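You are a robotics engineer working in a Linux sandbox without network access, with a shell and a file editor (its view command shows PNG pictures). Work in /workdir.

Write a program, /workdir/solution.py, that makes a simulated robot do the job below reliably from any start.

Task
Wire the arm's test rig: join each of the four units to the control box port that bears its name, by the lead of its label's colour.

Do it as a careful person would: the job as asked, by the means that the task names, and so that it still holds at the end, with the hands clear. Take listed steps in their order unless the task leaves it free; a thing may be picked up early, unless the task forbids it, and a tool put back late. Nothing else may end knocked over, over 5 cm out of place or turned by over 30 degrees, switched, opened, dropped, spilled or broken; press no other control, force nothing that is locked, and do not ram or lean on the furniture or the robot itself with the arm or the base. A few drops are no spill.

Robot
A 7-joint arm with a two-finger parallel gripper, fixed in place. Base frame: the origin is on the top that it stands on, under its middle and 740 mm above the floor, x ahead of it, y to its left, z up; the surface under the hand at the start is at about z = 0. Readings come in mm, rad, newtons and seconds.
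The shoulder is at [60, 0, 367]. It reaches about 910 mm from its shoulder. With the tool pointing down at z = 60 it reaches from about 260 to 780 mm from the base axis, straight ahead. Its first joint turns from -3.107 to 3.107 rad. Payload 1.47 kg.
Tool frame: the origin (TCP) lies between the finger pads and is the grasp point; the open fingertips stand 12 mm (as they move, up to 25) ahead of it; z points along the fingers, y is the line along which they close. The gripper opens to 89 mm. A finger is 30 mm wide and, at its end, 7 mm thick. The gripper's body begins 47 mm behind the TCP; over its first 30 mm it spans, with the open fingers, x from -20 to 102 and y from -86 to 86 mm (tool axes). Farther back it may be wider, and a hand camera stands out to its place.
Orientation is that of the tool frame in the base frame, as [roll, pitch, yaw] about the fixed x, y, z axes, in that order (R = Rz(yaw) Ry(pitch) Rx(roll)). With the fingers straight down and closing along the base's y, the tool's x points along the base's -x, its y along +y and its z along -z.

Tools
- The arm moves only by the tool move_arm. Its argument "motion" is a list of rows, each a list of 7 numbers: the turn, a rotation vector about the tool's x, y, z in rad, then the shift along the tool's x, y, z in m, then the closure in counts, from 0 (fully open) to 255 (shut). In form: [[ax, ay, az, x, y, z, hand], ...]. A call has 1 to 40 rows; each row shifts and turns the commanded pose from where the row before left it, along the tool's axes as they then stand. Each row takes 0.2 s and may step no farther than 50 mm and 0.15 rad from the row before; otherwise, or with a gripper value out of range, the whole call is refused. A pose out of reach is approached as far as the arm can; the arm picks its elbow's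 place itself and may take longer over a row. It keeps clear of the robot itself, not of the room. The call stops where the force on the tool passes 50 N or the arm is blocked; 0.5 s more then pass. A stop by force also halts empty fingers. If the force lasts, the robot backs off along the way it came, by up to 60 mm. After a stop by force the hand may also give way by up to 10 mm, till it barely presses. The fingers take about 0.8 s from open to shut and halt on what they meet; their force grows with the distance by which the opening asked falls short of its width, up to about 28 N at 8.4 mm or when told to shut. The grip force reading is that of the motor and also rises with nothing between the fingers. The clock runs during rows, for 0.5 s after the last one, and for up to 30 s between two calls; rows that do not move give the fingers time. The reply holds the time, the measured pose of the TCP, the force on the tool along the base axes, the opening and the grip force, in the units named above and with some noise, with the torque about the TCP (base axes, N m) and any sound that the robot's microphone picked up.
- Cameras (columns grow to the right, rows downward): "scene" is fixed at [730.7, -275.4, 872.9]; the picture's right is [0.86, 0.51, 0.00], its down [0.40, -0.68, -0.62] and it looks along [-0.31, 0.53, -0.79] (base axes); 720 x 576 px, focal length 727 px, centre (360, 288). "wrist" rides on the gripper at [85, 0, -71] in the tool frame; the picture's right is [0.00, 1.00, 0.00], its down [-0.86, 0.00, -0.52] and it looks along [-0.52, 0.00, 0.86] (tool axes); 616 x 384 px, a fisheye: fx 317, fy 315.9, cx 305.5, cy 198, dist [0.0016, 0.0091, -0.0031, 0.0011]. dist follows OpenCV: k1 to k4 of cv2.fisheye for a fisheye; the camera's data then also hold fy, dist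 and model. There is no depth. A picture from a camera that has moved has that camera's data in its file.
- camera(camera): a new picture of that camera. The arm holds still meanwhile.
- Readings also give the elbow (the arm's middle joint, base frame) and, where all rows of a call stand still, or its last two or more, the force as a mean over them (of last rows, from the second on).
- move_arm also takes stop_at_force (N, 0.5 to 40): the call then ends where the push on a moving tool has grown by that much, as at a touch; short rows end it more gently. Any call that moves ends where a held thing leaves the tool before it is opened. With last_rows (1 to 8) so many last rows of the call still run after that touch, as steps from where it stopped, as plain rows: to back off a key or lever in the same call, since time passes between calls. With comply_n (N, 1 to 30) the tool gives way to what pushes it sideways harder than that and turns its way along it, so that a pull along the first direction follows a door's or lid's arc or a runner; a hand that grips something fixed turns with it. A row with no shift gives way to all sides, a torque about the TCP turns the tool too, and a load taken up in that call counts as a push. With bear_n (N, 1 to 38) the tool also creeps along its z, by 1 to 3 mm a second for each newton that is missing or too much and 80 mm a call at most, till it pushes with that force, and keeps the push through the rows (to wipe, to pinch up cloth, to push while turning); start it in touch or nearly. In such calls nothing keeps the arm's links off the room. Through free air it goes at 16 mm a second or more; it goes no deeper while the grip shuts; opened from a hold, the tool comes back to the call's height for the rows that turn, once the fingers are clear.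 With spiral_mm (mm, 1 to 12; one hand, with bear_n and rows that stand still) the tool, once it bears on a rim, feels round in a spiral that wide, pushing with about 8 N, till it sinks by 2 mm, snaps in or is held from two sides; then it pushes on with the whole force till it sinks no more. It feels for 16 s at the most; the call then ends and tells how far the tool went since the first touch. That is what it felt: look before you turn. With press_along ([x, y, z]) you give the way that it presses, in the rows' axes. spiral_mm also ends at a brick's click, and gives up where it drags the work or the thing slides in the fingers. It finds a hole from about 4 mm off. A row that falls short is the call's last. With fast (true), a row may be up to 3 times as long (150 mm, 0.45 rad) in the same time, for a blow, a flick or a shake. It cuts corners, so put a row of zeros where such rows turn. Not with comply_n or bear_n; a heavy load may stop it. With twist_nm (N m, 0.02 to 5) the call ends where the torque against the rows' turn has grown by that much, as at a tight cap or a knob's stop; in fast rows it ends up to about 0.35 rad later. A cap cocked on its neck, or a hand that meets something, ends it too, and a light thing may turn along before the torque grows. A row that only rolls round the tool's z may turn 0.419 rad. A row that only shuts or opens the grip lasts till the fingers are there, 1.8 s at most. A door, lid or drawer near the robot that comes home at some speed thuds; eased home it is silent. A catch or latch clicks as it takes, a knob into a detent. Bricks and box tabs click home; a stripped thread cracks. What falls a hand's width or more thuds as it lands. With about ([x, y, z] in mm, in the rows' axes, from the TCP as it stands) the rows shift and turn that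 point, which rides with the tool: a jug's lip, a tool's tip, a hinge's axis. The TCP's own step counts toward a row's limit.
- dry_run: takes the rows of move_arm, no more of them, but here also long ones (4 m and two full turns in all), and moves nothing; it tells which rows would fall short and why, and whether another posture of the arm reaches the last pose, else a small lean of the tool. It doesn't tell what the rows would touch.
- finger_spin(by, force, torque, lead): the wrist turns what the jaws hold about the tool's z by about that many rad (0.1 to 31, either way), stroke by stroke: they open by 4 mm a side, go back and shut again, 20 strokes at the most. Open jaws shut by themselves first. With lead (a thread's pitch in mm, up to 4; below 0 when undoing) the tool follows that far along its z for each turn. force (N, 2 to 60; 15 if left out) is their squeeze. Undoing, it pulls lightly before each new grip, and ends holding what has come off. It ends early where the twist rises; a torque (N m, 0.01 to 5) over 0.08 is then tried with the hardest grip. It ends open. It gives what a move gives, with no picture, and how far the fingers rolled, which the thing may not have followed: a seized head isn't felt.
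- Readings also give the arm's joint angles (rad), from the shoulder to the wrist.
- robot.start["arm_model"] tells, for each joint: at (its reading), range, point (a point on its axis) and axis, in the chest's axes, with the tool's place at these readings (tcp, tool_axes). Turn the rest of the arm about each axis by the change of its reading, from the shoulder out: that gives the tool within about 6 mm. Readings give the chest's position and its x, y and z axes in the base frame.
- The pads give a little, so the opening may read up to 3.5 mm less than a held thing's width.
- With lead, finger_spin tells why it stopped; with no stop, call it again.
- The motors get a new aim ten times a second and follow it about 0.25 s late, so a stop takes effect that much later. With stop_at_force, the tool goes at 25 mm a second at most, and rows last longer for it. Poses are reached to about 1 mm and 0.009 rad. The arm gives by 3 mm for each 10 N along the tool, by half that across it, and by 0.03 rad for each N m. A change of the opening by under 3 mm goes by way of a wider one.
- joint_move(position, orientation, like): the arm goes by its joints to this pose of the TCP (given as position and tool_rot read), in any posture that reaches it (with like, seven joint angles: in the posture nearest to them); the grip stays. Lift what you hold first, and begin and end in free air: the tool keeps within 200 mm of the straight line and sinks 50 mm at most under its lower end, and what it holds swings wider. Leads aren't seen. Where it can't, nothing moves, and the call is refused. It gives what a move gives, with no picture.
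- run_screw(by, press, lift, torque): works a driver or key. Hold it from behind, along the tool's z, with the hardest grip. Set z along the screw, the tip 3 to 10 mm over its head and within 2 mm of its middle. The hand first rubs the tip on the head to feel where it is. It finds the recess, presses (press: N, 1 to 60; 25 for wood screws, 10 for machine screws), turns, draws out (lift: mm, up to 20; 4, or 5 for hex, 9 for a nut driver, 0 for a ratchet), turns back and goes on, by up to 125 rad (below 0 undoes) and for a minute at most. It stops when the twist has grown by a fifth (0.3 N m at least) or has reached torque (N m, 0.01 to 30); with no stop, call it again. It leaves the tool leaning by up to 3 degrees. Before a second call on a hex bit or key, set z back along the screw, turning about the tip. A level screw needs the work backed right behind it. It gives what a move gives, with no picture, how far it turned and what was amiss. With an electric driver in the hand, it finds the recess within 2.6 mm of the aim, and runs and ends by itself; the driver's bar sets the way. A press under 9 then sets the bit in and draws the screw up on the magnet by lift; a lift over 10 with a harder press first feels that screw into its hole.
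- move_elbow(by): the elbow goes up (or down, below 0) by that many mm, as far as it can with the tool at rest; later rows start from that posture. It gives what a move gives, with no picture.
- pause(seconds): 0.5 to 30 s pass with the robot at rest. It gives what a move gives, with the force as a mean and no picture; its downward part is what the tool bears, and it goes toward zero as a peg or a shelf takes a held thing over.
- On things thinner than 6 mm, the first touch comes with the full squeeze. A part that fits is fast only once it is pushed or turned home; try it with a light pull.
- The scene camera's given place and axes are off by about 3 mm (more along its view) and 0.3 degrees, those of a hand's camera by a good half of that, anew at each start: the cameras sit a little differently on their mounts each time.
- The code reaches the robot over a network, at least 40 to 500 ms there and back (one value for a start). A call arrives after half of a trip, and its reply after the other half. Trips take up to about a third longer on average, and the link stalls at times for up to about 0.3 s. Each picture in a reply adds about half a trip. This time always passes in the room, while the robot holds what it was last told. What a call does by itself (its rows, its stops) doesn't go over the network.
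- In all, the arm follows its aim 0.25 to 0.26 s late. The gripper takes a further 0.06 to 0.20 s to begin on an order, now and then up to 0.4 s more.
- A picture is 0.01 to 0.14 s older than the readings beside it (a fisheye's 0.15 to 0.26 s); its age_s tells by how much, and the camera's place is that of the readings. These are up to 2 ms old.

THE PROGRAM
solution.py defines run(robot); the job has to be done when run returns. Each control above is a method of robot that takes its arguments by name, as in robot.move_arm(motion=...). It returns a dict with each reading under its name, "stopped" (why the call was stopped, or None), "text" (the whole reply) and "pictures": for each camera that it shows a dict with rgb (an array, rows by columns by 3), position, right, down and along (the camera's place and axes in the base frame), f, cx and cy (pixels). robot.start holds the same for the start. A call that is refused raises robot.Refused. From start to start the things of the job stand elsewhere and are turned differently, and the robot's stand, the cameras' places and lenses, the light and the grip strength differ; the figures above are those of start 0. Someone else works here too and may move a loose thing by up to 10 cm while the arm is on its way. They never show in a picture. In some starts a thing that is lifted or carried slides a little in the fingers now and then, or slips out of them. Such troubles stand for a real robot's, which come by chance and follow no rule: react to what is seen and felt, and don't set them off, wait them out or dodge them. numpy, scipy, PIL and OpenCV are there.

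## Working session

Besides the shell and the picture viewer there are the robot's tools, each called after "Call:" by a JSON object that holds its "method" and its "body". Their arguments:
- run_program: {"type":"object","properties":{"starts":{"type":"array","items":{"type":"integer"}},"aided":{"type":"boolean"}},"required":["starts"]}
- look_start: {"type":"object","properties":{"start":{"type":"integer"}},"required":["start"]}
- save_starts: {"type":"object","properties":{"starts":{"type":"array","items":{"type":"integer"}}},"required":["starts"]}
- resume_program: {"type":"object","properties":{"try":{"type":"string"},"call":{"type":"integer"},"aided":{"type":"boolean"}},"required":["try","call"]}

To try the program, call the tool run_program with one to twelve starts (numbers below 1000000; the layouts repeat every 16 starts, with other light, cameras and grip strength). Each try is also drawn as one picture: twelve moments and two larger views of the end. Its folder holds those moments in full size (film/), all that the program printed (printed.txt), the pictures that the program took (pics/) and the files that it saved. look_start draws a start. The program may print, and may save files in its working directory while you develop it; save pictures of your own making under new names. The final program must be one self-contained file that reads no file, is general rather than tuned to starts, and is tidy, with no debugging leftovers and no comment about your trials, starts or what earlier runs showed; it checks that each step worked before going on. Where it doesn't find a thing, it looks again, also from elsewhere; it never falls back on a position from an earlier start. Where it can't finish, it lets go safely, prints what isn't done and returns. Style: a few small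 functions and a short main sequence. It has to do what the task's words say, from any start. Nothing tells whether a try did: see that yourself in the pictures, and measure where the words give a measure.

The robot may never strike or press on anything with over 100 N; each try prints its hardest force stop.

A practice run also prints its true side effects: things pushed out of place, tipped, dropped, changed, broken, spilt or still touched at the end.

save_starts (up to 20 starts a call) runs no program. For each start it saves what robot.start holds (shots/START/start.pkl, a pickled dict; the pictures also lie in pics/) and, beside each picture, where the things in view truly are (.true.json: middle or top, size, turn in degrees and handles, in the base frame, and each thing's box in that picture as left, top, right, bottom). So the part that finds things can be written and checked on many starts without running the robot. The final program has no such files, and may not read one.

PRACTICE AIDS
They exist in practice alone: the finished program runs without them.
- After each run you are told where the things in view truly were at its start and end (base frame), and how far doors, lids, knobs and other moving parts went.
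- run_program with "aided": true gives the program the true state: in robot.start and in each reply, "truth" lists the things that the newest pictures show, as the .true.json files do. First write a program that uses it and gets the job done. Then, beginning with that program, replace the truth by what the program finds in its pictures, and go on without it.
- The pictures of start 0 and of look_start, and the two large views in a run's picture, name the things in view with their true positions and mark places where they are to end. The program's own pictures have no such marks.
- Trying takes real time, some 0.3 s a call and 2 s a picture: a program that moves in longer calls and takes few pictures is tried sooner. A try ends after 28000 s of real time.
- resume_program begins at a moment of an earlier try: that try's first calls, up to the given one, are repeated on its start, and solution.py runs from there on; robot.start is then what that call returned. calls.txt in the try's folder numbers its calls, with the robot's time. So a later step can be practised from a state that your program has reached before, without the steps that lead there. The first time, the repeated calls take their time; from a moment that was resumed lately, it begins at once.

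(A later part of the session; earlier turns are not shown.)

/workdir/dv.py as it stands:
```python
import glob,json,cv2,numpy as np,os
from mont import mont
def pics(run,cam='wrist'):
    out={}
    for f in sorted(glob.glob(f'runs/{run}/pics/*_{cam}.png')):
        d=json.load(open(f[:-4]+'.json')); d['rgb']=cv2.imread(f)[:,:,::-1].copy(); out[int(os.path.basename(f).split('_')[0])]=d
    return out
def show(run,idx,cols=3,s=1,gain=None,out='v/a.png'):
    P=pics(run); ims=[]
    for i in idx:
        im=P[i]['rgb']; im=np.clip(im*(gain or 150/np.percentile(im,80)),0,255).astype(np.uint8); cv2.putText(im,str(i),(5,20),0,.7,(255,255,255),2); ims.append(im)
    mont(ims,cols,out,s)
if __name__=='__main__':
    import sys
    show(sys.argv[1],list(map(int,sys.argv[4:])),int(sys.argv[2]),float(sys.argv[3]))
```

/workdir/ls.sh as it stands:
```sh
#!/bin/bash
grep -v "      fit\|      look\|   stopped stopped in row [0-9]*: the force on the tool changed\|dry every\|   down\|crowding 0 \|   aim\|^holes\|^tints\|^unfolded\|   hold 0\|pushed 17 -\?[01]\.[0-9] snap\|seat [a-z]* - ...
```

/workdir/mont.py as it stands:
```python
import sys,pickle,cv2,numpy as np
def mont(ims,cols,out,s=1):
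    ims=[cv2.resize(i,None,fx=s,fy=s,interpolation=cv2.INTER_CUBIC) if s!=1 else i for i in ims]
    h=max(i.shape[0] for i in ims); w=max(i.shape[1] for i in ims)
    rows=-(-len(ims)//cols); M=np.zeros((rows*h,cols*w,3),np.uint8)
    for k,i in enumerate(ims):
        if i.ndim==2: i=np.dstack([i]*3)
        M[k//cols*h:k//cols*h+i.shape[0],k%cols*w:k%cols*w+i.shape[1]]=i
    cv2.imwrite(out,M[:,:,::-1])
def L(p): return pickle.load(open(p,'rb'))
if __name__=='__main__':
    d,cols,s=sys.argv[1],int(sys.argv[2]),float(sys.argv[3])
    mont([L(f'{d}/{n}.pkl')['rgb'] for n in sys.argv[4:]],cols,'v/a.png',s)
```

Call:
{"method": "run_program", "body": {"starts": [3010,700025,700031,700036,700028,3015]}}

```text
start 3010: the program ran to its end; ended at 534 s after 311 calls; force stops 0; side effects: none; picture: runs/023_start3010/film.png
truly, at the start (base frame, mm): red lead middle [437.0, 153.0, 3.0]; red plug middle [354.0, 242.0, 8.0], turned 21.0 degrees; red plug middle [438.0, 274.0, 8.0], turned 21.0 degrees; blue lead middle [228.0, 94.0, 3.0]; blue plug middle [153.0, 187.0, 8.0], turned 17.0 degrees; blue plug middle [239.0, 213.0, 8.0], turned 17.0 degrees; yellow lead middle [758.0, 150.0, 3.0]; yellow plug middle [735.0, 269.0, 8.0], turned 33.0 degrees; yellow plug middle [659.0, 221.0, 8.0], turned 33.0 degrees; green lead middle [574.0, 116.0, 3.0]; green plug middle [601.0, 234.0, 8.0], turned 9.0 degrees; green plug middle [512.0, 220.0, 8.0], turned 9.0 degrees
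truly, at the end (base frame, mm): red lead middle [312.0, 226.0, 22.0]; red plug middle [195.0, 322.0, 45.0], turned 0.0 degrees; red plug middle [428.0, 322.0, 45.0], turned 0.0 degrees; blue lead middle [336.0, 213.0, 23.0]; blue plug middle [285.0, 321.0, 45.0], turned 0.0 degrees; blue plug middle [384.0, 321.0, 45.0], turned 0.0 degrees; yellow lead middle [565.0, 213.0, 23.0]; yellow plug middle [615.0, 323.0, 45.0], turned 0.0 degrees; yellow plug middle [516.0, 323.0, 45.0], turned 0.0 degrees; green lead middle [587.0, 229.0, 18.0]; green plug middle [706.0, 322.0, 45.0], turned 1.0 degrees; green plug middle [472.0, 322.0, 45.0], turned 0.0 degrees
truly, parts that move: left wardrobe door turns from 0 (shut) to 100 (open) degrees: 0 at the start, 0 to 0 on the way, 0 at the end
   0.78]
   stopped stopped in row 15: the force on the tool changed by as much as was asked; the commanded pose now lies on the r [515.34 307.96  64.99] [0.2, -1.0, -0.5]
   pushed 17 0.9 snap [-0.87 -1.06 -0.12] [0.2, -1.0, -0.5] 15.9 461.6 roll 0.006 0.0
      look [-1.36  0.05 -1.1 ] 465.5 [0.565, 0.494, -0.066, 2.07, 0.578, 0.515, 1.585] [217.2, 96.7, 599.4]
      seat yellow 1.5 0.82
      look [-1.43 -0.35 -1.14] 472.3 [0.218, -0.168, -0.195, 2.456, 0.302, 0.864, 1.4] [65.2, -10.0, 665.1]
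      fit yellow [722.93 271.7 ] 50.3 [(0.74, 4), (0.73, 1)]
step 472.3 yellow [722.93 271.7 ] 50 -165 0 0.74
   dry every row is in reach
   hold 0
      look [-1.43 -0.46 -1.27] 478.9 [0.473, 0.869, -0.169, 1.349, 0.403, 0.717, 2.363] [291.1, 109.7, 517.3]
      fit yellow [722.37 271.36] 52.9 [(0.86, 4), (0.77, 0)]
      look [-1.33  0.03 -1.12] 483.4 [0.438, 1.005, -0.122, 1.321, 0.435, 0.625, 2.276] [313.2, 112.0, 479.2]
      fit yellow [722.29 271.12] 52.0 [(0.86, 4), (0.8, 0)]
   crowding 0 [0, 0, 0]
   stopped stopped in row 8: the force on the tool changed by as much as was asked; the commanded pose now lies on the ro [714.17 262.23  27.28] [0.0, 0.2, 2.4]
   down [-1.07  0.14 -0.41] [0.0, 0.2, 2.4]
   shut 16.0 23.9 [0.5, 0.0, 1.4]
      look [-1.35 -0.12 -1.07] 499.5 [0.361, 0.838, 0.072, 1.644, 0.38, 0.585, 1.665] [295.6, 92.4, 525.4]
      held 0.84 [1.61 0.  ] 0.0 [-11.95   0.    19.68]
   aim [-17.96  -0.05   0.65]
   stopped stopped in row 16: the force on the tool changed by as much as was asked; the commanded pose now lies on the r [613.85 307.48  65.03] [0.6, -0.4, -2.9]
   pushed 17 1.1 snap [-1.06 -0.55  0.35] [0.6, -0.4, -2.9] 16.0 505.8 roll 0.005 0.0
      look [-1.62 -0.07 -0.97] 509.8 [0.358, 0.71, 0.049, 1.691, 0.375, 0.661, 1.677] [273.0, 83.7, 555.0]
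      seat yellow 1.5 0.81
      look [-1.35 -0.13 -0.94] 514.9 [0.236, 0.803, 0.113, 1.52, 0.452, 0.747, 1.557] [299.0, 62.3, 532.0]
      seat green 2.5 0.73
      seat yellow 2.0 0.77
      look [-1.46 -0.1  -1.04] 519.8 [0.23, 0.405, 0.237, 2.215, 0.658, 0.445, 1.421] [213.1, 50.8, 617.4]
      seat yellow 1.5 0.77
      seat green 0.5 0.78
      look [-1.56 -0.18 -1.12] 524.1 [0.237, 0.23, 0.372, 2.494, 0.89, 0.318, 1.328] [169.3, 47.4, 641.4]
      seat red 1.5 0.76
      seat blue 0.5 0.8
      look [-1.45  0.02 -0.93] 528.9 [0.421, -0.094, 0.649, 2.845, 1.515, 0.244, 1.18] [59.1, 35.4, 663.8]
      seat blue 1.0 0.78
      seat red 1.0 0.76
All four leads are plugged in.
END 534.3

start 700025: the program ran to its end; ended at 482 s after 294 calls; force stops 0; side effects: none; picture: runs/023_start700025/film.png
truly, at the start (base frame, mm): red lead middle [168.0, -388.0, 3.0]; red plug middle [282.0, -348.0, 8.0], turned -93.0 degrees; red plug middle [278.0, -438.0, 8.0], turned -93.0 degrees; blue lead middle [170.0, -194.0, 3.0]; blue plug middle [287.0, -219.0, 8.0], turned -124.0 degrees; blue plug middle [236.0, -293.0, 8.0], turned -124.0 degrees; yellow lead middle [78.0, -576.0, 3.0]; yellow plug middle [192.0, -619.0, 8.0], turned -89.0 degrees; yellow plug middle [190.0, -529.0, 8.0], turned -89.0 degrees; green lead middle [143.0, -541.0, 4.0]; green plug middle [260.0, -569.0, 8.0], turned -82.0 degrees; green plug middle [247.0, -480.0, 8.0], turned -82.0 degrees
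truly, at the end (base frame, mm): red lead middle [224.0, -312.0, 27.0]; red plug middle [322.0, -195.0, 45.0], turned -90.0 degrees; red plug middle [322.0, -428.0, 45.0], turned -90.0 degrees; blue lead middle [213.0, -336.0, 21.0]; blue plug middle [320.0, -285.0, 44.0], turned -90.0 degrees; blue plug middle [320.0, -384.0, 45.0], turned -90.0 degrees; yellow lead middle [218.0, -576.0, 23.0]; yellow plug middle [323.0, -615.0, 45.0], turned -90.0 degrees; yellow plug middle [323.0, -516.0, 45.0], turned -90.0 degrees; green lead middle [226.0, -589.0, 21.0]; green plug middle [322.0, -705.0, 45.0], turned -91.0 degrees; green plug middle [322.0, -472.0, 45.0], turned -90.0 degrees
ns 28 648
   dry every row is in reach
   tow yellow [ 128.2  -570.88    4.5 ] -39 [  53.36 -566.02    4.5 ] -20
   stopped stopped in row 8: the force on the tool changed by as much as was asked; the commanded pose now lies on the ro [ 123.21 -566.29   25.18] [0.1, 0.9, 0.0]
   down [ 0.25  0.41 -0.69] [0.1, 0.9, 0.0]
   shut 3.0 20.8 [0.6, 0.2, 0.3]
      look [-1.43 -0.4  -1.78] 418.7 [-1.574, 0.054, -0.124, 2.203, 0.33, 0.946, 1.243] [52.6, -66.7, 656.1]
      fit yellow [ 106.88 -586.74] -73.2 [(0.79, 4), (0.72, 0)]
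step 418.7 yellow [ 106.88 -586.74] -73 -165 1 0.79
   dry every row is in reach
   hold 0
      look [-1.17 -0.57 -1.42] 425.5 [-1.255, 0.476, -0.239, 2.051, 0.424, 0.377, 2.59] [102.2, -174.8, 605.0]
      fit yellow [ 106.74 -586.73] -72.9 [(0.85, 4), (0.75, 0)]
      look [-1.69 -0.84 -1.54] 429.9 [-1.34, 0.651, -0.124, 2.019, 0.55, 0.229, 2.468] [105.8, -213.5, 566.1]
      fit yellow [ 106.43 -587.13] -72.9 [(0.84, 4), (0.78, 0)]
   crowding 0 [0, 0, 0]
   stopped stopped in row 8: the force on the tool changed by as much as was asked; the commanded pose now lies on the ro [ 103.91 -576.34   26.96] [-0.9, -0.1, 1.1]
   down [ 0.86 -0.17 -0.73] [-0.9, -0.1, 1.1]
   shut 16.2 21.1 [0.0, -0.2, 0.3]
      look [-1.56 -0.77 -1.34] 449.3 [-1.398, 0.96, 0.152, 1.422, 0.222, 0.71, 1.669] [114.3, -261.4, 491.7]
      held 0.84 [0.   0.83] 0.4 [-11.14   0.    19.46]
   aim [-17.84  -0.17   0.6 ]
   stopped stopped in row 17: the force on the tool changed by as much as was asked; the commanded pose now lies on the r [ 307.14 -615.97   64.76] [-1.0, 1.6, 0.6]
   pushed 17 0.2 snap [-0.24  0.25  0.3 ] [-1.0, 1.6, 0.6] 16.2 455.6 roll 0.006 0.0
      look [-1.37 -0.59 -1.33] 459.3 [-1.401, 0.843, 0.133, 1.47, 0.248, 0.778, 1.658] [111.9, -250.5, 526.8]
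      seat yellow 0.5 0.82
      look [-1.78 -0.6  -1.23] 464.0 [-1.494, 0.97, 0.182, 1.218, 0.311, 0.916, 1.559] [91.0, -267.8, 490.9]
      seat green 1.0 0.74
      seat yellow 1.5 0.76
      look [-1.23 -0.83 -1.59] 468.3 [-1.562, 0.492, 0.3, 2.073, 0.497, 0.538, 1.419] [78.0, -179.7, 601.3]
      seat yellow 2.0 0.8
      seat green -0.5 0.75
      look [-1.54 -0.52 -1.42] 472.4 [-1.616, 0.297, 0.424, 2.391, 0.658, 0.419, 1.332] [75.0, -132.3, 630.9]
      seat red 1.5 0.78
      seat blue 1.0 0.82
      look [-1.45 -0.64 -1.68] 476.9 [-1.499, -0.105, 0.614, 2.85, 1.285, 0.382, 1.044] [90.2, -13.3, 664.4]
      seat blue 2.5 0.75
      seat red 1.0 0.77
All four leads are plugged in.
END 481.7

start 700031: the program ran to its end; ended at 513 s after 276 calls; force stops 0; side effects: none; picture: runs/023_start700031/film.png
truly, at the start (base frame, mm): red lead middle [435.0, 139.0, 3.0]; red plug middle [336.0, 208.0, 8.0], turned 34.0 degrees; red plug middle [411.0, 259.0, 8.0], turned 34.0 degrees; blue lead middle [283.0, 116.0, 3.0]; blue plug middle [192.0, 193.0, 8.0], turned 28.0 degrees; blue plug middle [271.0, 235.0, 8.0], turned 28.0 degrees; yellow lead middle [702.0, 136.0, 3.0]; yellow plug middle [741.0, 250.0, 8.0], turned 3.0 degrees; yellow plug middle [651.0, 246.0, 8.0], turned 3.0 degrees; green lead middle [528.0, 163.0, 5.0]; green plug middle [598.0, 261.0, 8.0], turned -15.0 degrees; green plug middle [510.0, 284.0, 8.0], turned -14.0 degrees
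truly, at the end (base frame, mm): red lead middle [312.0, 225.0, 24.0]; red plug middle [195.0, 322.0, 45.0], turned 0.0 degrees; red plug middle [428.0, 322.0, 45.0], turned 0.0 degrees; blue lead middle [336.0, 213.0, 22.0]; blue plug middle [285.0, 321.0, 45.0], turned 0.0 degrees; blue plug middle [384.0, 321.0, 45.0], turned 0.0 degrees; yellow lead middle [564.0, 213.0, 22.0]; yellow plug middle [615.0, 323.0, 45.0], turned 0.0 degrees; yellow plug middle [516.0, 323.0, 45.0], turned 0.0 degrees; green lead middle [588.0, 225.0, 24.0]; green plug middle [705.0, 322.0, 45.0], turned -1.0 degrees; green plug middle [472.0, 322.0, 45.0], turned 1.0 degrees
7.74   0.01   0.86]
   stopped stopped in row 17: the force on the tool changed by as much as was asked; the commanded pose now lies on the r [514.71 307.47  64.16] [1.4, -0.8, -2.7]
   pushed 17 0.2 snap [-0.24 -0.18 -0.54] [1.4, -0.8, -2.7] 16.0 430.5 roll 0.0 0.0
      look [-1.2  -1.05 -1.47] 434.6 [0.497, 0.49, 0.003, 2.084, 0.539, 0.49, 1.6] [220.3, 90.2, 600.8]
      seat yellow 1.5 0.83
      look [-1.54 -1.08 -1.39] 442.2 [0.239, -0.166, -0.222, 2.454, 0.3, 0.864, 1.4] [65.9, -10.3, 663.2]
      fit yellow [732.96 251.68] 45.7 [(0.74, 1), (0.76, 4)]
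step 442.2 yellow [732.96 251.68] 46 -165 0 0.76
   dry every row is in reach
   hold 0
      look [-0.83 -1.24 -1.63] 449.4 [0.473, 0.866, -0.206, 1.363, 0.426, 0.709, 2.402] [294.7, 108.5, 515.0]
      fit yellow [733.58 251.85] 46.3 [(0.86, 4), (0.77, 0)]
      look [-1.14 -0.93 -1.13] 454.4 [0.454, 1.018, -0.171, 1.306, 0.456, 0.62, 2.367] [309.2, 112.2, 476.7]
      fit yellow [733.45 252.14] 46.3 [(0.86, 4), (0.8, 0)]
   crowding 0 [0, 0, 0]
   stopped stopped in row 8: the force on the tool changed by as much as was asked; the commanded pose now lies on the ro [724.16 244.07  27.07] [1.1, 1.6, 1.5]
   down [-1.37  0.22 -0.62] [1.1, 1.6, 1.5]
   shut 16.0 21.8 [-0.2, -0.2, -0.5]
      look [-0.92 -1.12 -1.31] 475.8 [0.368, 0.841, 0.061, 1.642, 0.391, 0.581, 1.66] [295.4, 93.5, 520.8]
      held 0.83 [2.39 1.59] 0.8 [-12.4    0.    19.87]
   aim [-18.    -0.19   1.02]
   stopped stopped in row 16: the force on the tool changed by as much as was asked; the commanded pose now lies on the r [614.28 306.78  64.59] [0.6, 0.1, -2.0]
   pushed 17 0.1 snap [-0.1  -0.68 -0.28] [0.6, 0.1, -2.0] 16.0 481.6 roll 0.003 0.0
      look [-1.12 -0.76 -1.06] 485.9 [0.367, 0.721, 0.04, 1.682, 0.384, 0.67, 1.676] [278.3, 85.9, 553.1]
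      seat yellow 0.5 0.82
      look [-1.02 -1.21 -1.44] 491.7 [0.243, 0.798, 0.099, 1.522, 0.456, 0.754, 1.55] [297.5, 66.3, 533.0]
      seat green 1.5 0.7
      seat yellow 1.5 0.76
      look [-1.1  -1.21 -1.24] 497.0 [0.255, 0.4, 0.229, 2.215, 0.67, 0.438, 1.433] [212.4, 53.7, 617.4]
      seat yellow 2.0 0.8
      seat green 0.5 0.76
      look [-1.1  -0.92 -0.95] 501.6 [0.251, 0.222, 0.353, 2.492, 0.888, 0.326, 1.325] [164.9, 48.3, 640.3]
      seat red 1.5 0.77
      seat blue 0.5 0.8
      look [-1.27 -1.01 -1.25] 506.9 [0.44, -0.091, 0.628, 2.848, 1.531, 0.243, 1.164] [59.7, 36.5, 664.0]
      seat blue 0.5 0.74
      seat red 1.0 0.75
All four leads are plugged in.
END 512.7

start 700036: the program ran to its end; ended at 625 s after 306 calls; force stops 0; side effects: none; picture: runs/023_start700036/film.png
truly, at the start (base frame, mm): red lead middle [383.0, 100.0, 4.0]; red plug middle [327.0, 210.0, 8.0], turned 7.0 degrees; red plug middle [417.0, 215.0, 8.0], turned 5.0 degrees; blue lead middle [257.0, 111.0, 3.0]; blue plug middle [181.0, 203.0, 8.0], turned 17.0 degrees; blue plug middle [267.0, 230.0, 8.0], turned 17.0 degrees; yellow lead middle [734.0, 165.0, 3.0]; yellow plug middle [787.0, 274.0, 8.0], turned -4.0 degrees; yellow plug middle [697.0, 281.0, 8.0], turned -4.0 degrees; green lead middle [401.0, 152.0, 3.0]; green plug middle [461.0, 257.0, 8.0], turned -7.0 degrees; green plug middle [372.0, 269.0, 8.0], turned -8.0 degrees
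truly, at the end (base frame, mm): red lead middle [312.0, 225.0, 24.0]; red plug middle [195.0, 322.0, 45.0], turned 0.0 degrees; red plug middle [428.0, 322.0, 45.0], turned 0.0 degrees; blue lead middle [337.0, 213.0, 22.0]; blue plug middle [285.0, 321.0, 45.0], turned 0.0 degrees; blue plug middle [384.0, 321.0, 45.0], turned 0.0 degrees; yellow lead middle [564.0, 213.0, 23.0]; yellow plug middle [615.0, 323.0, 45.0], turned 0.0 degrees; yellow plug middle [516.0, 323.0, 45.0], turned 0.0 degrees; green lead middle [588.0, 226.0, 21.0]; green plug middle [705.0, 322.0, 45.0], turned 0.0 degrees; green plug middle [472.0, 322.0, 45.0], turned 0.0 degrees
truly, parts that move: left wardrobe door turns from 0 (shut) to 100 (open) degrees: 0 at the start, 0 to 0 on the way, 0 at the end
  0.83]
   stopped stopped in row 14: the force on the tool changed by as much as was asked; the commanded pose now lies on the r [515.5  307.87  65.15] [-0.6, -0.5, 0.0]
   pushed 17 0.8 snap [-0.83  0.58 -0.07] [-0.6, -0.5, 0.0] 15.7 529.8 roll 0.006 0.0
      look [-0.56 -1.01 -1.05] 534.3 [0.518, 0.497, -0.019, 2.079, 0.56, 0.494, 1.583] [222.2, 91.4, 602.4]
      seat yellow 1.5 0.83
      look [-0.37 -1.11 -0.94] 542.4 [0.269, -0.157, -0.248, 2.443, 0.293, 0.869, 1.403] [66.6, -9.1, 663.7]
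      fit yellow [773.95 270.98] 40.0 [(0.76, 1), (0.76, 4)]
step 542.4 yellow [773.95 270.98] 40 -165 0 0.76
   dry every row is in reach
   hold 0
      look [-0.25 -1.11 -1.06] 550.5 [0.476, 1.066, -0.26, 1.011, 0.424, 0.846, 2.58] [315.8, 115.9, 464.2]
      fit yellow [773.29 269.74] 37.7 [(0.86, 4), (0.76, 0)]
      look [-0.56 -1.05 -1.1 ] 556.1 [0.471, 1.19, -0.243, 1.002, 0.45, 0.731, 2.583] [324.9, 120.9, 428.1]
      fit yellow [773.02 269.72] 37.7 [(0.86, 4), (0.81, 0)]
   crowding 0 [0, 0, 0]
   stopped stopped in row 8: the force on the tool changed by as much as was asked; the commanded pose now lies on the ro [763.24 263.65  27.3 ] [0.2, 0.1, 0.3]
   down [-0.72  0.94 -0.39] [0.2, 0.1, 0.3]
   shut 16.1 27.8 [-0.9, 0.2, 0.1]
      look [-0.48 -1.14 -1.14] 581.6 [0.38, 0.838, 0.049, 1.641, 0.4, 0.588, 1.651] [294.0, 94.0, 523.8]
      held 0.85 [-1.6  0. ] 0.0 [-11.51   0.    20.  ]
   aim [-17.84  -0.08   0.46]
   stopped stopped in row 16: the force on the tool changed by as much as was asked; the commanded pose now lies on the r [614.82 307.76  65.06] [-0.5, -1.3, -0.3]
   pushed 17 0.4 snap [-0.44  0.42  0.06] [-0.5, -1.3, -0.3] 16.1 590.6 roll 0.007 0.0
      look [-0.53 -1.39 -0.88] 595.2 [0.382, 0.726, 0.024, 1.676, 0.391, 0.668, 1.67] [279.6, 87.8, 547.1]
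      seat yellow 2.0 0.82
      look [-0.47 -1.12 -1.2 ] 601.6 [0.25, 0.803, 0.091, 1.513, 0.473, 0.759, 1.543] [298.2, 66.7, 531.5]
      seat green 2.0 0.72
      seat yellow 2.0 0.77
      look [-0.64 -1.32 -1.1 ] 607.3 [0.258, 0.403, 0.216, 2.211, 0.684, 0.449, 1.41] [215.8, 50.2, 617.8]
      seat yellow 2.5 0.8
      seat green 1.0 0.79
      look [-0.56 -1.26 -1.23] 612.5 [0.276, 0.229, 0.335, 2.485, 0.883, 0.325, 1.335] [165.0, 50.8, 642.0]
      seat red 2.0 0.77
      seat blue 1.0 0.81
      look [-0.5  -0.83 -0.68] 618.2 [0.447, -0.086, 0.604, 2.847, 1.525, 0.241, 1.15] [63.1, 35.2, 663.8]
      seat blue 0.5 0.75
      seat red 0.5 0.76
All four leads are plugged in.
END 624.3

start 700028: the program ran to its end; ended at 431 s after 267 calls; force stops 0; side effects: none; picture: runs/023_start700028/film.png
truly, at the start (base frame, mm): red lead middle [353.0, 154.0, 3.0]; red plug middle [298.0, 262.0, 8.0], turned 5.0 degrees; red plug middle [387.0, 270.0, 8.0], turned 5.0 degrees; blue lead middle [301.0, 35.0, 3.0]; blue plug middle [258.0, 146.0, 8.0], turned -1.0 degrees; blue plug middle [348.0, 144.0, 8.0], turned -1.0 degrees; yellow lead middle [687.0, 110.0, 3.0]; yellow plug middle [709.0, 229.0, 8.0], turned 12.0 degrees; yellow plug middle [621.0, 211.0, 8.0], turned 12.0 degrees; green lead middle [505.0, 105.0, 3.0]; green plug middle [534.0, 223.0, 8.0], turned 8.0 degrees; green plug middle [445.0, 210.0, 8.0], turned 8.0 degrees
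truly, at the end (base frame, mm): red lead middle [311.0, 225.0, 21.0]; red plug middle [195.0, 322.0, 45.0], turned 0.0 degrees; red plug middle [428.0, 322.0, 45.0], turned 0.0 degrees; blue lead middle [336.0, 213.0, 23.0]; blue plug middle [285.0, 321.0, 45.0], turned 0.0 degrees; blue plug middle [384.0, 321.0, 45.0], turned 0.0 degrees; yellow lead middle [564.0, 214.0, 22.0]; yellow plug middle [615.0, 323.0, 45.0], turned 0.0 degrees; yellow plug middle [516.0, 323.0, 45.0], turned 0.0 degrees; green lead middle [588.0, 225.0, 23.0]; green plug middle [705.0, 322.0, 45.0], turned 0.0 degrees; green plug middle [472.0, 322.0, 45.0], turned 0.0 degrees
 ]
   stopped stopped in row 16: the force on the tool changed by as much as was asked; the commanded pose now lies on the r [514.9  306.15  64.65] [-0.6, -1.9, 0.5]
   pushed 17 0.3 snap [-0.31 -0.48  0.3 ] [-0.6, -1.9, 0.5] 15.9 359.0 roll 0.0 0.0
      look [-1.53 -0.83 -1.32] 363.3 [0.534, 0.49, -0.038, 2.084, 0.557, 0.499, 1.593] [219.4, 90.2, 599.3]
      seat yellow 1.0 0.83
      look [-1.27 -0.53 -1.46] 369.6 [0.281, -0.166, -0.26, 2.452, 0.293, 0.867, 1.4] [65.7, -10.5, 662.7]
      fit yellow [703.06 232.31] 49.4 [(0.76, 4), (0.76, 1)]
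step 369.6 yellow [703.06 232.31] 49 -165 0 0.76
   dry every row is in reach
   hold 0
      look [-1.39 -0.59 -1.4 ] 375.5 [0.475, 0.766, -0.213, 1.538, 0.473, 0.656, 2.271] [278.8, 96.3, 542.3]
      fit yellow [703.06 232.97] 49.4 [(0.86, 4), (0.77, 0)]
      look [-1.19 -0.81 -1.43] 379.9 [0.454, 0.908, -0.164, 1.513, 0.522, 0.536, 2.222] [301.8, 106.1, 503.4]
      fit yellow [702.98 232.85] 50.0 [(0.87, 4), (0.81, 0)]
   crowding 0 [0, 0, 0]
   stopped stopped in row 8: the force on the tool changed by as much as was asked; the commanded pose now lies on the ro [695.31 223.09  26.97] [0.2, -0.5, 0.2]
   down [-0.3  -0.98 -0.72] [0.2, -0.5, 0.2]
   shut 16.0 28.3 [0.6, 0.6, 0.2]
      look [-1.6  -0.74 -1.11] 398.1 [0.393, 0.836, 0.033, 1.642, 0.428, 0.59, 1.635] [293.0, 96.0, 523.2]
      held 0.85 [ 2.41 -0.8 ] -0.4 [-12.47  -0.    19.57]
   aim [-17.91   0.08  -0.07]
   stopped stopped in row 17: the force on the tool changed by as much as was asked; the commanded pose now lies on the r [613.4  307.56  65.39] [-1.0, -0.5, -0.7]
   pushed 17 0.0 snap [-0.01 -0.02  0.83] [-1.0, -0.5, -0.7] 16.0 404.4 roll 0.002 0.0
      look [-1.47 -0.57 -1.45] 407.9 [0.405, 0.717, 0.002, 1.682, 0.41, 0.674, 1.66] [272.8, 91.9, 553.3]
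      seat yellow 1.5 0.82
      look [-1.4  -0.73 -1.43] 412.7 [0.272, 0.796, 0.065, 1.518, 0.487, 0.763, 1.538] [297.4, 69.3, 535.2]
      seat green 2.0 0.71
      seat yellow 1.5 0.78
      look [-1.51 -0.9  -1.49] 417.1 [0.293, 0.4, 0.188, 2.213, 0.698, 0.443, 1.414] [208.8, 56.5, 617.4]
      seat yellow 1.5 0.79
      seat green 1.0 0.77
      look [-1.46 -0.91 -1.17] 421.2 [0.291, 0.223, 0.309, 2.484, 0.911, 0.344, 1.304] [163.8, 47.5, 644.3]
      seat red 1.5 0.78
      seat blue 1.0 0.79
      look [-1.36 -0.64 -1.16] 425.6 [0.48, -0.079, 0.578, 2.847, 1.525, 0.232, 1.152] [68.0, 35.4, 662.7]
      seat blue 0.5 0.75
      seat red 0.5 0.76
All four leads are plugged in.
END 430.8

start 3015: the program ran to its end; ended at 564 s after 326 calls; force stops 0; side effects: none; picture: runs/023_start3015/film.png
truly, at the start (base frame, mm): red lead middle [313.0, 150.0, 4.0]; red plug middle [338.0, 273.0, 8.0], turned -35.0 degrees; red plug middle [412.0, 213.0, 8.0], turned -30.0 degrees; blue lead middle [284.0, 128.0, 3.0]; blue plug middle [187.0, 197.0, 8.0], turned 35.0 degrees; blue plug middle [262.0, 247.0, 8.0], turned 28.0 degrees; yellow lead middle [595.0, 78.0, 3.0]; yellow plug middle [692.0, 150.0, 8.0], turned -32.0 degrees; yellow plug middle [616.0, 197.0, 8.0], turned -32.0 degrees; green lead middle [559.0, 179.0, 8.0]; green plug middle [599.0, 293.0, 8.0], turned 3.0 degrees; green plug middle [510.0, 287.0, 8.0], turned 3.0 degrees
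truly, at the end (base frame, mm): red lead middle [313.0, 225.0, 21.0]; red plug middle [195.0, 322.0, 45.0], turned 1.0 degrees; red plug middle [428.0, 322.0, 45.0], turned 0.0 degrees; blue lead middle [332.0, 213.0, 22.0]; blue plug middle [285.0, 321.0, 45.0], turned 0.0 degrees; blue plug middle [384.0, 321.0, 45.0], turned 0.0 degrees; yellow lead middle [564.0, 213.0, 23.0]; yellow plug middle [615.0, 323.0, 45.0], turned 0.0 degrees; yellow plug middle [516.0, 323.0, 45.0], turned 0.0 degrees; green lead middle [588.0, 226.0, 24.0]; green plug middle [705.0, 322.0, 45.0], turned 0.0 degrees; green plug middle [472.0, 322.0, 45.0], turned 0.0 degrees
   stopped stopped in row 16: the force on the tool changed by as much as was asked; the commanded pose now lies on the r [516.99 309.13  64.83] [0.2, -1.4, -0.9]
   pushed 17 0.0 snap [-0.03 -0.1   0.06] [0.2, -1.4, -0.9] 16.2 490.5 roll 0.006 0.0
      look [ 0.68  0.75 -1.09] 494.6 [0.538, 0.49, -0.042, 2.082, 0.572, 0.504, 1.58] [221.7, 90.7, 604.2]
      seat yellow 0.5 0.83
      look [ 0.98  0.84 -1.16] 501.0 [0.206, -0.157, -0.183, 2.445, 0.305, 0.866, 1.4] [66.5, -7.7, 665.5]
      fit yellow [695.87 162.66] 31.4 [(0.76, 4), (0.75, 1)]
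step 501.0 yellow [695.87 162.66] 31 -165 0 0.76
   dry every row is in reach
   hold 0
      look [ 0.67  0.86 -1.09] 507.4 [0.431, 0.653, -0.227, 1.742, 0.44, 0.532, 2.499] [265.7, 84.8, 571.3]
      fit yellow [695.23 162.55] 28.0 [(0.85, 4), (0.76, 0)]
      look [ 1.19  0.92 -1.25] 511.8 [0.422, 0.812, -0.188, 1.726, 0.511, 0.375, 2.515] [289.2, 93.6, 528.9]
      fit yellow [694.87 162.65] 27.4 [(0.85, 4), (0.79, 0)]
   crowding 0 [0, 0, 0]
   stopped stopped in row 8: the force on the tool changed by as much as was asked; the commanded pose now lies on the ro [685.49 157.92  27.15] [-0.5, -0.1, 0.6]
   down [ 0.8   0.54 -0.54] [-0.5, -0.1, 0.6]
   shut 16.0 27.6 [-0.6, -0.7, 0.5]
      look [ 0.81  0.67 -0.85] 532.0 [0.333, 0.836, 0.108, 1.663, 0.33, 0.552, 1.703] [296.2, 89.0, 522.1]
      held 0.81 [0.83 0.  ] 0.0 [-10.55   0.    19.65]
   aim [-18.23  -0.42   0.7 ]
   stopped stopped in row 15: the force on the tool changed by as much as was asked; the commanded pose now lies on the r [616.21 309.37  64.95] [-0.5, -0.9, -0.1]
   pushed 17 0.9 snap [-0.93 -0.31  0.3 ] [-0.5, -0.9, -0.1] 16.0 537.1 roll 0.005 0.0
      look [ 0.72  1.14 -0.89] 540.7 [0.325, 0.726, 0.093, 1.681, 0.326, 0.654, 1.703] [277.2, 81.8, 551.3]
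      seat yellow 1.5 0.82
      look [ 1.05  1.04 -1.06] 545.5 [0.192, 0.801, 0.159, 1.527, 0.408, 0.74, 1.574] [301.0, 56.3, 535.0]
      seat green 1.0 0.73
      seat yellow 1.5 0.77
      look [ 0.89  1.03 -1.38] 550.1 [0.178, 0.403, 0.298, 2.225, 0.634, 0.426, 1.449] [214.7, 42.9, 615.8]
      seat yellow 2.0 0.79
      seat green 1.0 0.77
      look [ 1.15  0.99 -1.04] 554.3 [0.178, 0.23, 0.431, 2.498, 0.852, 0.307, 1.358] [169.2, 43.2, 640.3]
      seat red 1.0 0.78
      seat blue 1.0 0.81
      look [ 0.85  0.79 -1.03] 558.9 [0.346, -0.094, 0.707, 2.847, 1.525, 0.258, 1.152] [60.5, 37.1, 664.8]
      seat blue 0.5 0.78
      seat red 1.5 0.77
All four leads are plugged in.
END 564.4
```

```bash
cd /workdir; for s in 3010 700025 700031 700036 700028 3015; do echo "== $s"; ./ls.sh 023_start$s 130 | grep -v "^fit\|crowding\|plans\|   shut [23]\.\|   tow"; done; head -8 runs/023_start3010/printed.txt | cut -c1-200
```

```text
== 3010
step 38.1 red [353.58 241.24] 110 255 0 0.74
step 88.2 red [426.33 277.48] 47 22 0 0.73
step 136.4 green [601.11 232.5 ] 94 -255 0 0.66
   pushed 17 2.4 snap [-2.38 -1.29  0.09] [-0.2, -1.3, -0.3] 15.8 177.9 roll 0.005 0.0
step 189.5 green [515.5  224.07] 128 -22 0 0.69
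step 234.0 blue [237.09 211.59] 109 66 0 0.68
step 277.1 blue [294.16 140.85] 129 66 1 0.79
step 331.4 blue [194.28 152.5 ] 153 165 0 0.7
step 378.8 yellow [659.44 218.73] 121 -66 0 0.73
step 418.1 yellow [684.37 180.58] 128 -66 1 0.76
step 472.3 yellow [722.93 271.7 ] 50 -165 0 0.74
All four leads are plugged in.
END 534.3
== 700025
step 32.4 red [ 278.4  -349.12] 1 255 0 0.74
step 76.9 red [ 276.26 -433.42] -39 22 0 0.74
step 117.1 green [ 256.67 -571.92] 4 -255 0 0.67
   pushed 17 13.4 None [-13.37  -2.19  -0.42] [-0.7, 0.2, -0.3] 15.9 150.4 roll -0.046 -0.05
step 168.8 green [ 246.33 -485.84] 21 -22 0 0.66
step 207.9 blue [ 233.65 -294.39] -35 66 0 0.72
step 252.3 blue [ 289.49 -224.35] 19 165 0 0.68
step 297.2 yellow [ 186.41 -531.57] 1 -66 0 0.8
step 331.9 yellow [ 162.16 -538.  ] 22 -66 1 0.8
   pushed 17 12.2 None [-12.25   0.45   0.26] [0.4, 2.4, 1.0] 15.9 365.6 roll 0.003 0.0
step 383.1 yellow [ 203.15 -630.49] -39 -165 0 0.76
step 418.7 yellow [ 106.88 -586.74] -73 -165 1 0.79
All four leads are plugged in.
END 481.7
== 700031
step 70.7 red [336.67 205.27] 122 255 0 0.71
step 123.5 red [399.95 263.54] 55 22 0 0.7
step 175.1 green [596.1  258.56] 71 -255 0 0.65
step 227.3 green [515.42 285.92] 108 -22 0 0.62
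step 274.0 blue [269.96 233.63] 120 66 0 0.69
step 325.9 blue [191.9  194.15] 138 165 0 0.7
step 386.3 yellow [650.42 241.73] 90 -66 0 0.75
step 442.2 yellow [732.96 251.68] 46 -165 0 0.76
All four leads are plugged in.
END 512.7
== 700036
step 43.7 red [326.46 206.34] 99 255 0 0.73
step 101.5 red [410.57 220.78] 42 22 0 0.76
step 160.2 green [460.57 254.1 ] 84 -255 0 0.74
   pushed 17 4.1 None [-4.12 -0.04  0.48] [-0.8, 1.4, 0.2] 16.0 212.0 roll 0.006 0.0
   pushed 27 0.6 snap [-0.62  0.46 -0.22] [1.1, 0.8, -2.1] 16.0 215.3 roll 0.003 0.0
step 229.1 green [432.97 257.77] 151 -22 0 0.7
step 274.4 green [488.37 215.9 ] 141 -22 1 0.71
step 329.0 blue [267.   228.37] 110 66 0 0.7
step 383.9 blue [183.71 205.75] 138 165 0 0.75
step 437.7 yellow [698.01 276.95] 87 -66 0 0.74
step 484.0 yellow [705.04 186.99] 99 -66 1 0.77
step 542.4 yellow [773.95 270.98] 40 -165 0 0.76
All four leads are plugged in.
END 624.3
== 700028
step 36.0 red [296.58 258.41] 98 255 0 0.74
step 80.4 red [384.05 264.77] 84 22 0 0.74
step 128.9 green [534.09 220.49] 94 -255 0 0.69
step 177.3 green [452.57 214.71] 150 -22 0 0.72
step 225.3 blue [364.07 210.79] 96 66 0 0.72
step 270.3 blue [251.59 152.75] 145 165 0 0.72
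step 318.9 yellow [620.37 207.93] 100 -66 0 0.76
step 369.6 yellow [703.06 232.31] 49 -165 0 0.76
All four leads are plugged in.
END 430.8
== 3015
step 34.3 red [337.74 273.  ] 57 255 0 0.75
      held 0.55 [-0.82 -1.65] -0.8 [-10.64   0.    19.79]
step 88.0 red [412.28 217.13] 44 22 0 0.78
step 136.6 green [602.06 292.32] 89 -255 0 0.67
step 183.9 green [514.78 289.32] 113 -22 0 0.71
step 227.3 blue [188.01 222.17] 157 66 0 0.72
step 268.4 blue [302.41 195.55] 125 66 1 0.74
step 304.9 blue [346.8  135.95] 131 66 2 0.77
step 352.9 blue [258.63   0.04] -153 165 0 0.8
step 409.4 yellow [615.66 196.33] 58 -66 0 0.74
step 449.9 yellow [604.54 142.07] 108 -66 1 0.8
step 501.0 yellow [695.87 162.66] 31 -165 0 0.76
All four leads are plugged in.
END 564.4
      look [-1.37 -0.01 -1.21] 4.0 [-0.269, -0.361, 0.033, 2.407, 0.237, 1.079, 1.604] [5.2, 16.3, 662.9]
unfolded [0.192, -0.154, -0.173, 2.442, 0.304, 0.869, 1.401] 6.2 None
      look [-1.25 -0.13 -0.97] 9.2 [0.288, -0.113, -0.093, 2.428, 0.515, 0.815, 1.415] [76.3, 1.1, 663.1]
      look [-1.26 -0.21 -1.21] 13.8 [0.771, -0.045, 0.253, 2.806, 1.576, 0.225, 1.068] [79.3, 35.7, 663.1]
      look [-1.42 -0.21 -0.86] 17.7 [0.656, 0.045, 0.155, 2.646, 0.817, 0.45, 1.196] [106.0, 45.0, 657.1]
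      look [-1.45 -0.17 -1.13] 21.7 [0.463, 0.302, 0.052, 2.339, 1.075, 0.475, 1.114] [182.0, 64.2, 631.3]
      look [-1.34 -0.13 -0.94] 25.7 [0.668, 0.625, -0.241, 1.827, 0.735, 0.524, 1.908] [235.2, 122.6, 573.9]
      look [-1.4   0.14 -1.21] 29.4 [0.407, 0.775, -0.105, 1.548, 0.714, 0.794, 1.417] [285.9, 90.6, 540.6]
```

View /workdir/runs/023_start3010/film.png

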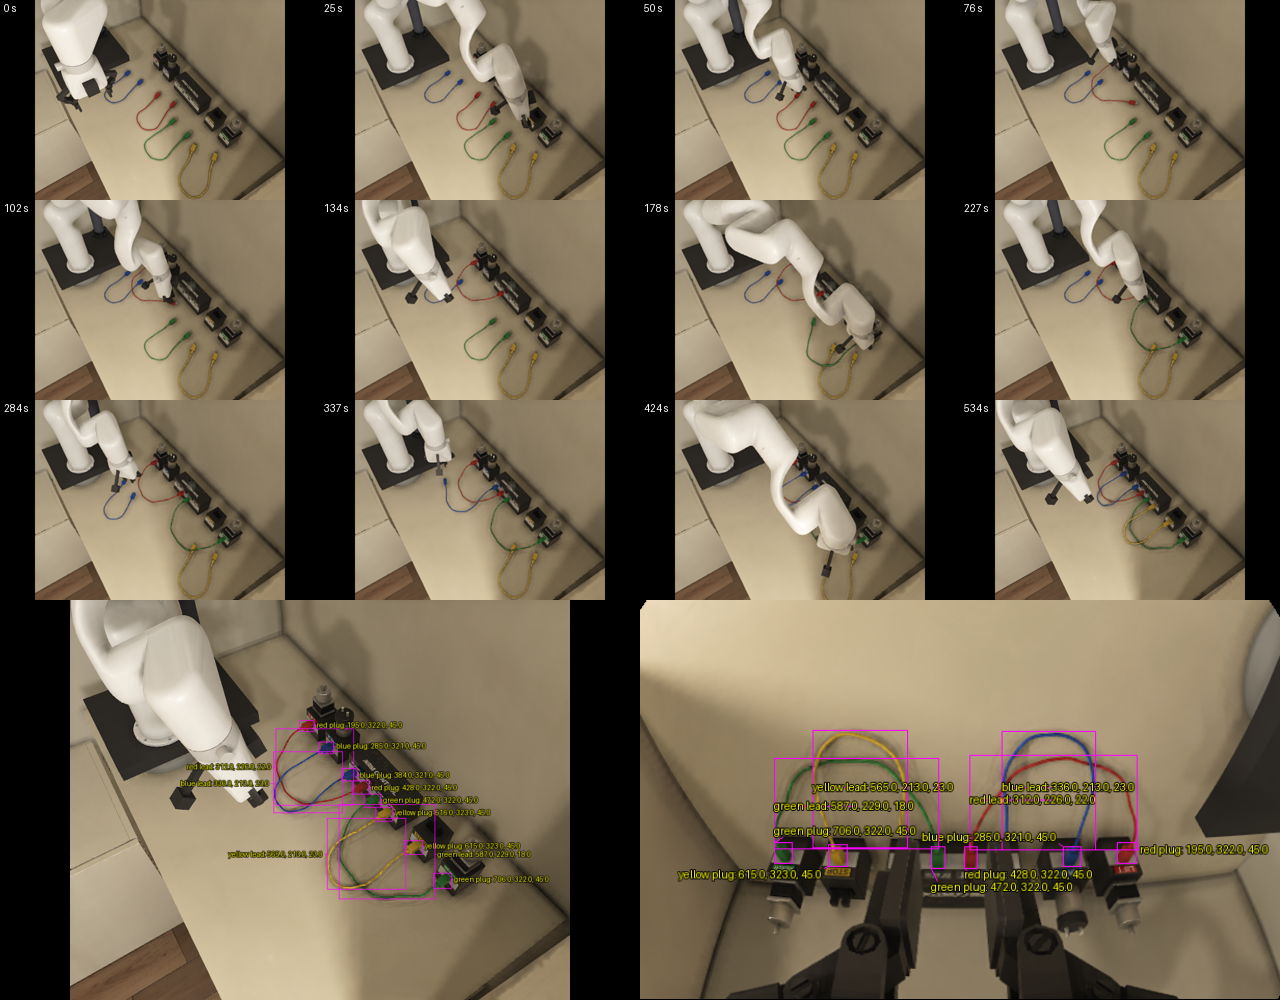

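```bash
cd /workdir; grep -h "      held " runs/01[6789]_start*/printed.txt runs/023*/printed.txt | awk '{print $2}' | sort -n | uniq -c | head -14 | tr '\n' ';'; ls runs/023_start3015/pics | grep wrist.png | head -14 | tr '\n' ' '; ls runs/018_start2014/pics | grep wrist.png | head -14 | tr '\n' ' '
python3 - <<'EOF'
from dv import *
from mont import mont
ims=[]
for run in ('023_start3015','018_start2014'):
    P=pics(run); ks=sorted(P)
    im=P[ks[10]]['rgb']; im=np.clip(im*(150/np.percentile(im,80)),0,255).astype(np.uint8)
    ims.append(im[100:340,160:460])
mont(ims,2,'v/a.png',2.2)
EOF
```

```text
      1 0.55;      1 0.58;      3 0.62;      1 0.63;      8 0.64;     11 0.65;      7 0.66;     13 0.67;      9 0.68;     16 0.69;     15 0.7;     17 0.71;     13 0.72;     15 0.73;000_wrist.png 005_wrist.png 008_wrist.png 012_wrist.png 015_wrist.png 019_wrist.png 023_wrist.png 029_wrist.png 034_wrist.png 038_wrist.png 047_wrist.png 060_wrist.png 067_wrist.png 072_wrist.png 000_wrist.png 005_wrist.png 009_wrist.png 013_wrist.png 016_wrist.png 020_wrist.png 024_wrist.png 030_wrist.png 035_wrist.png 039_wrist.png 047_wrist.png 054_wrist.png 061_wrist.png 066_wrist.png 
```

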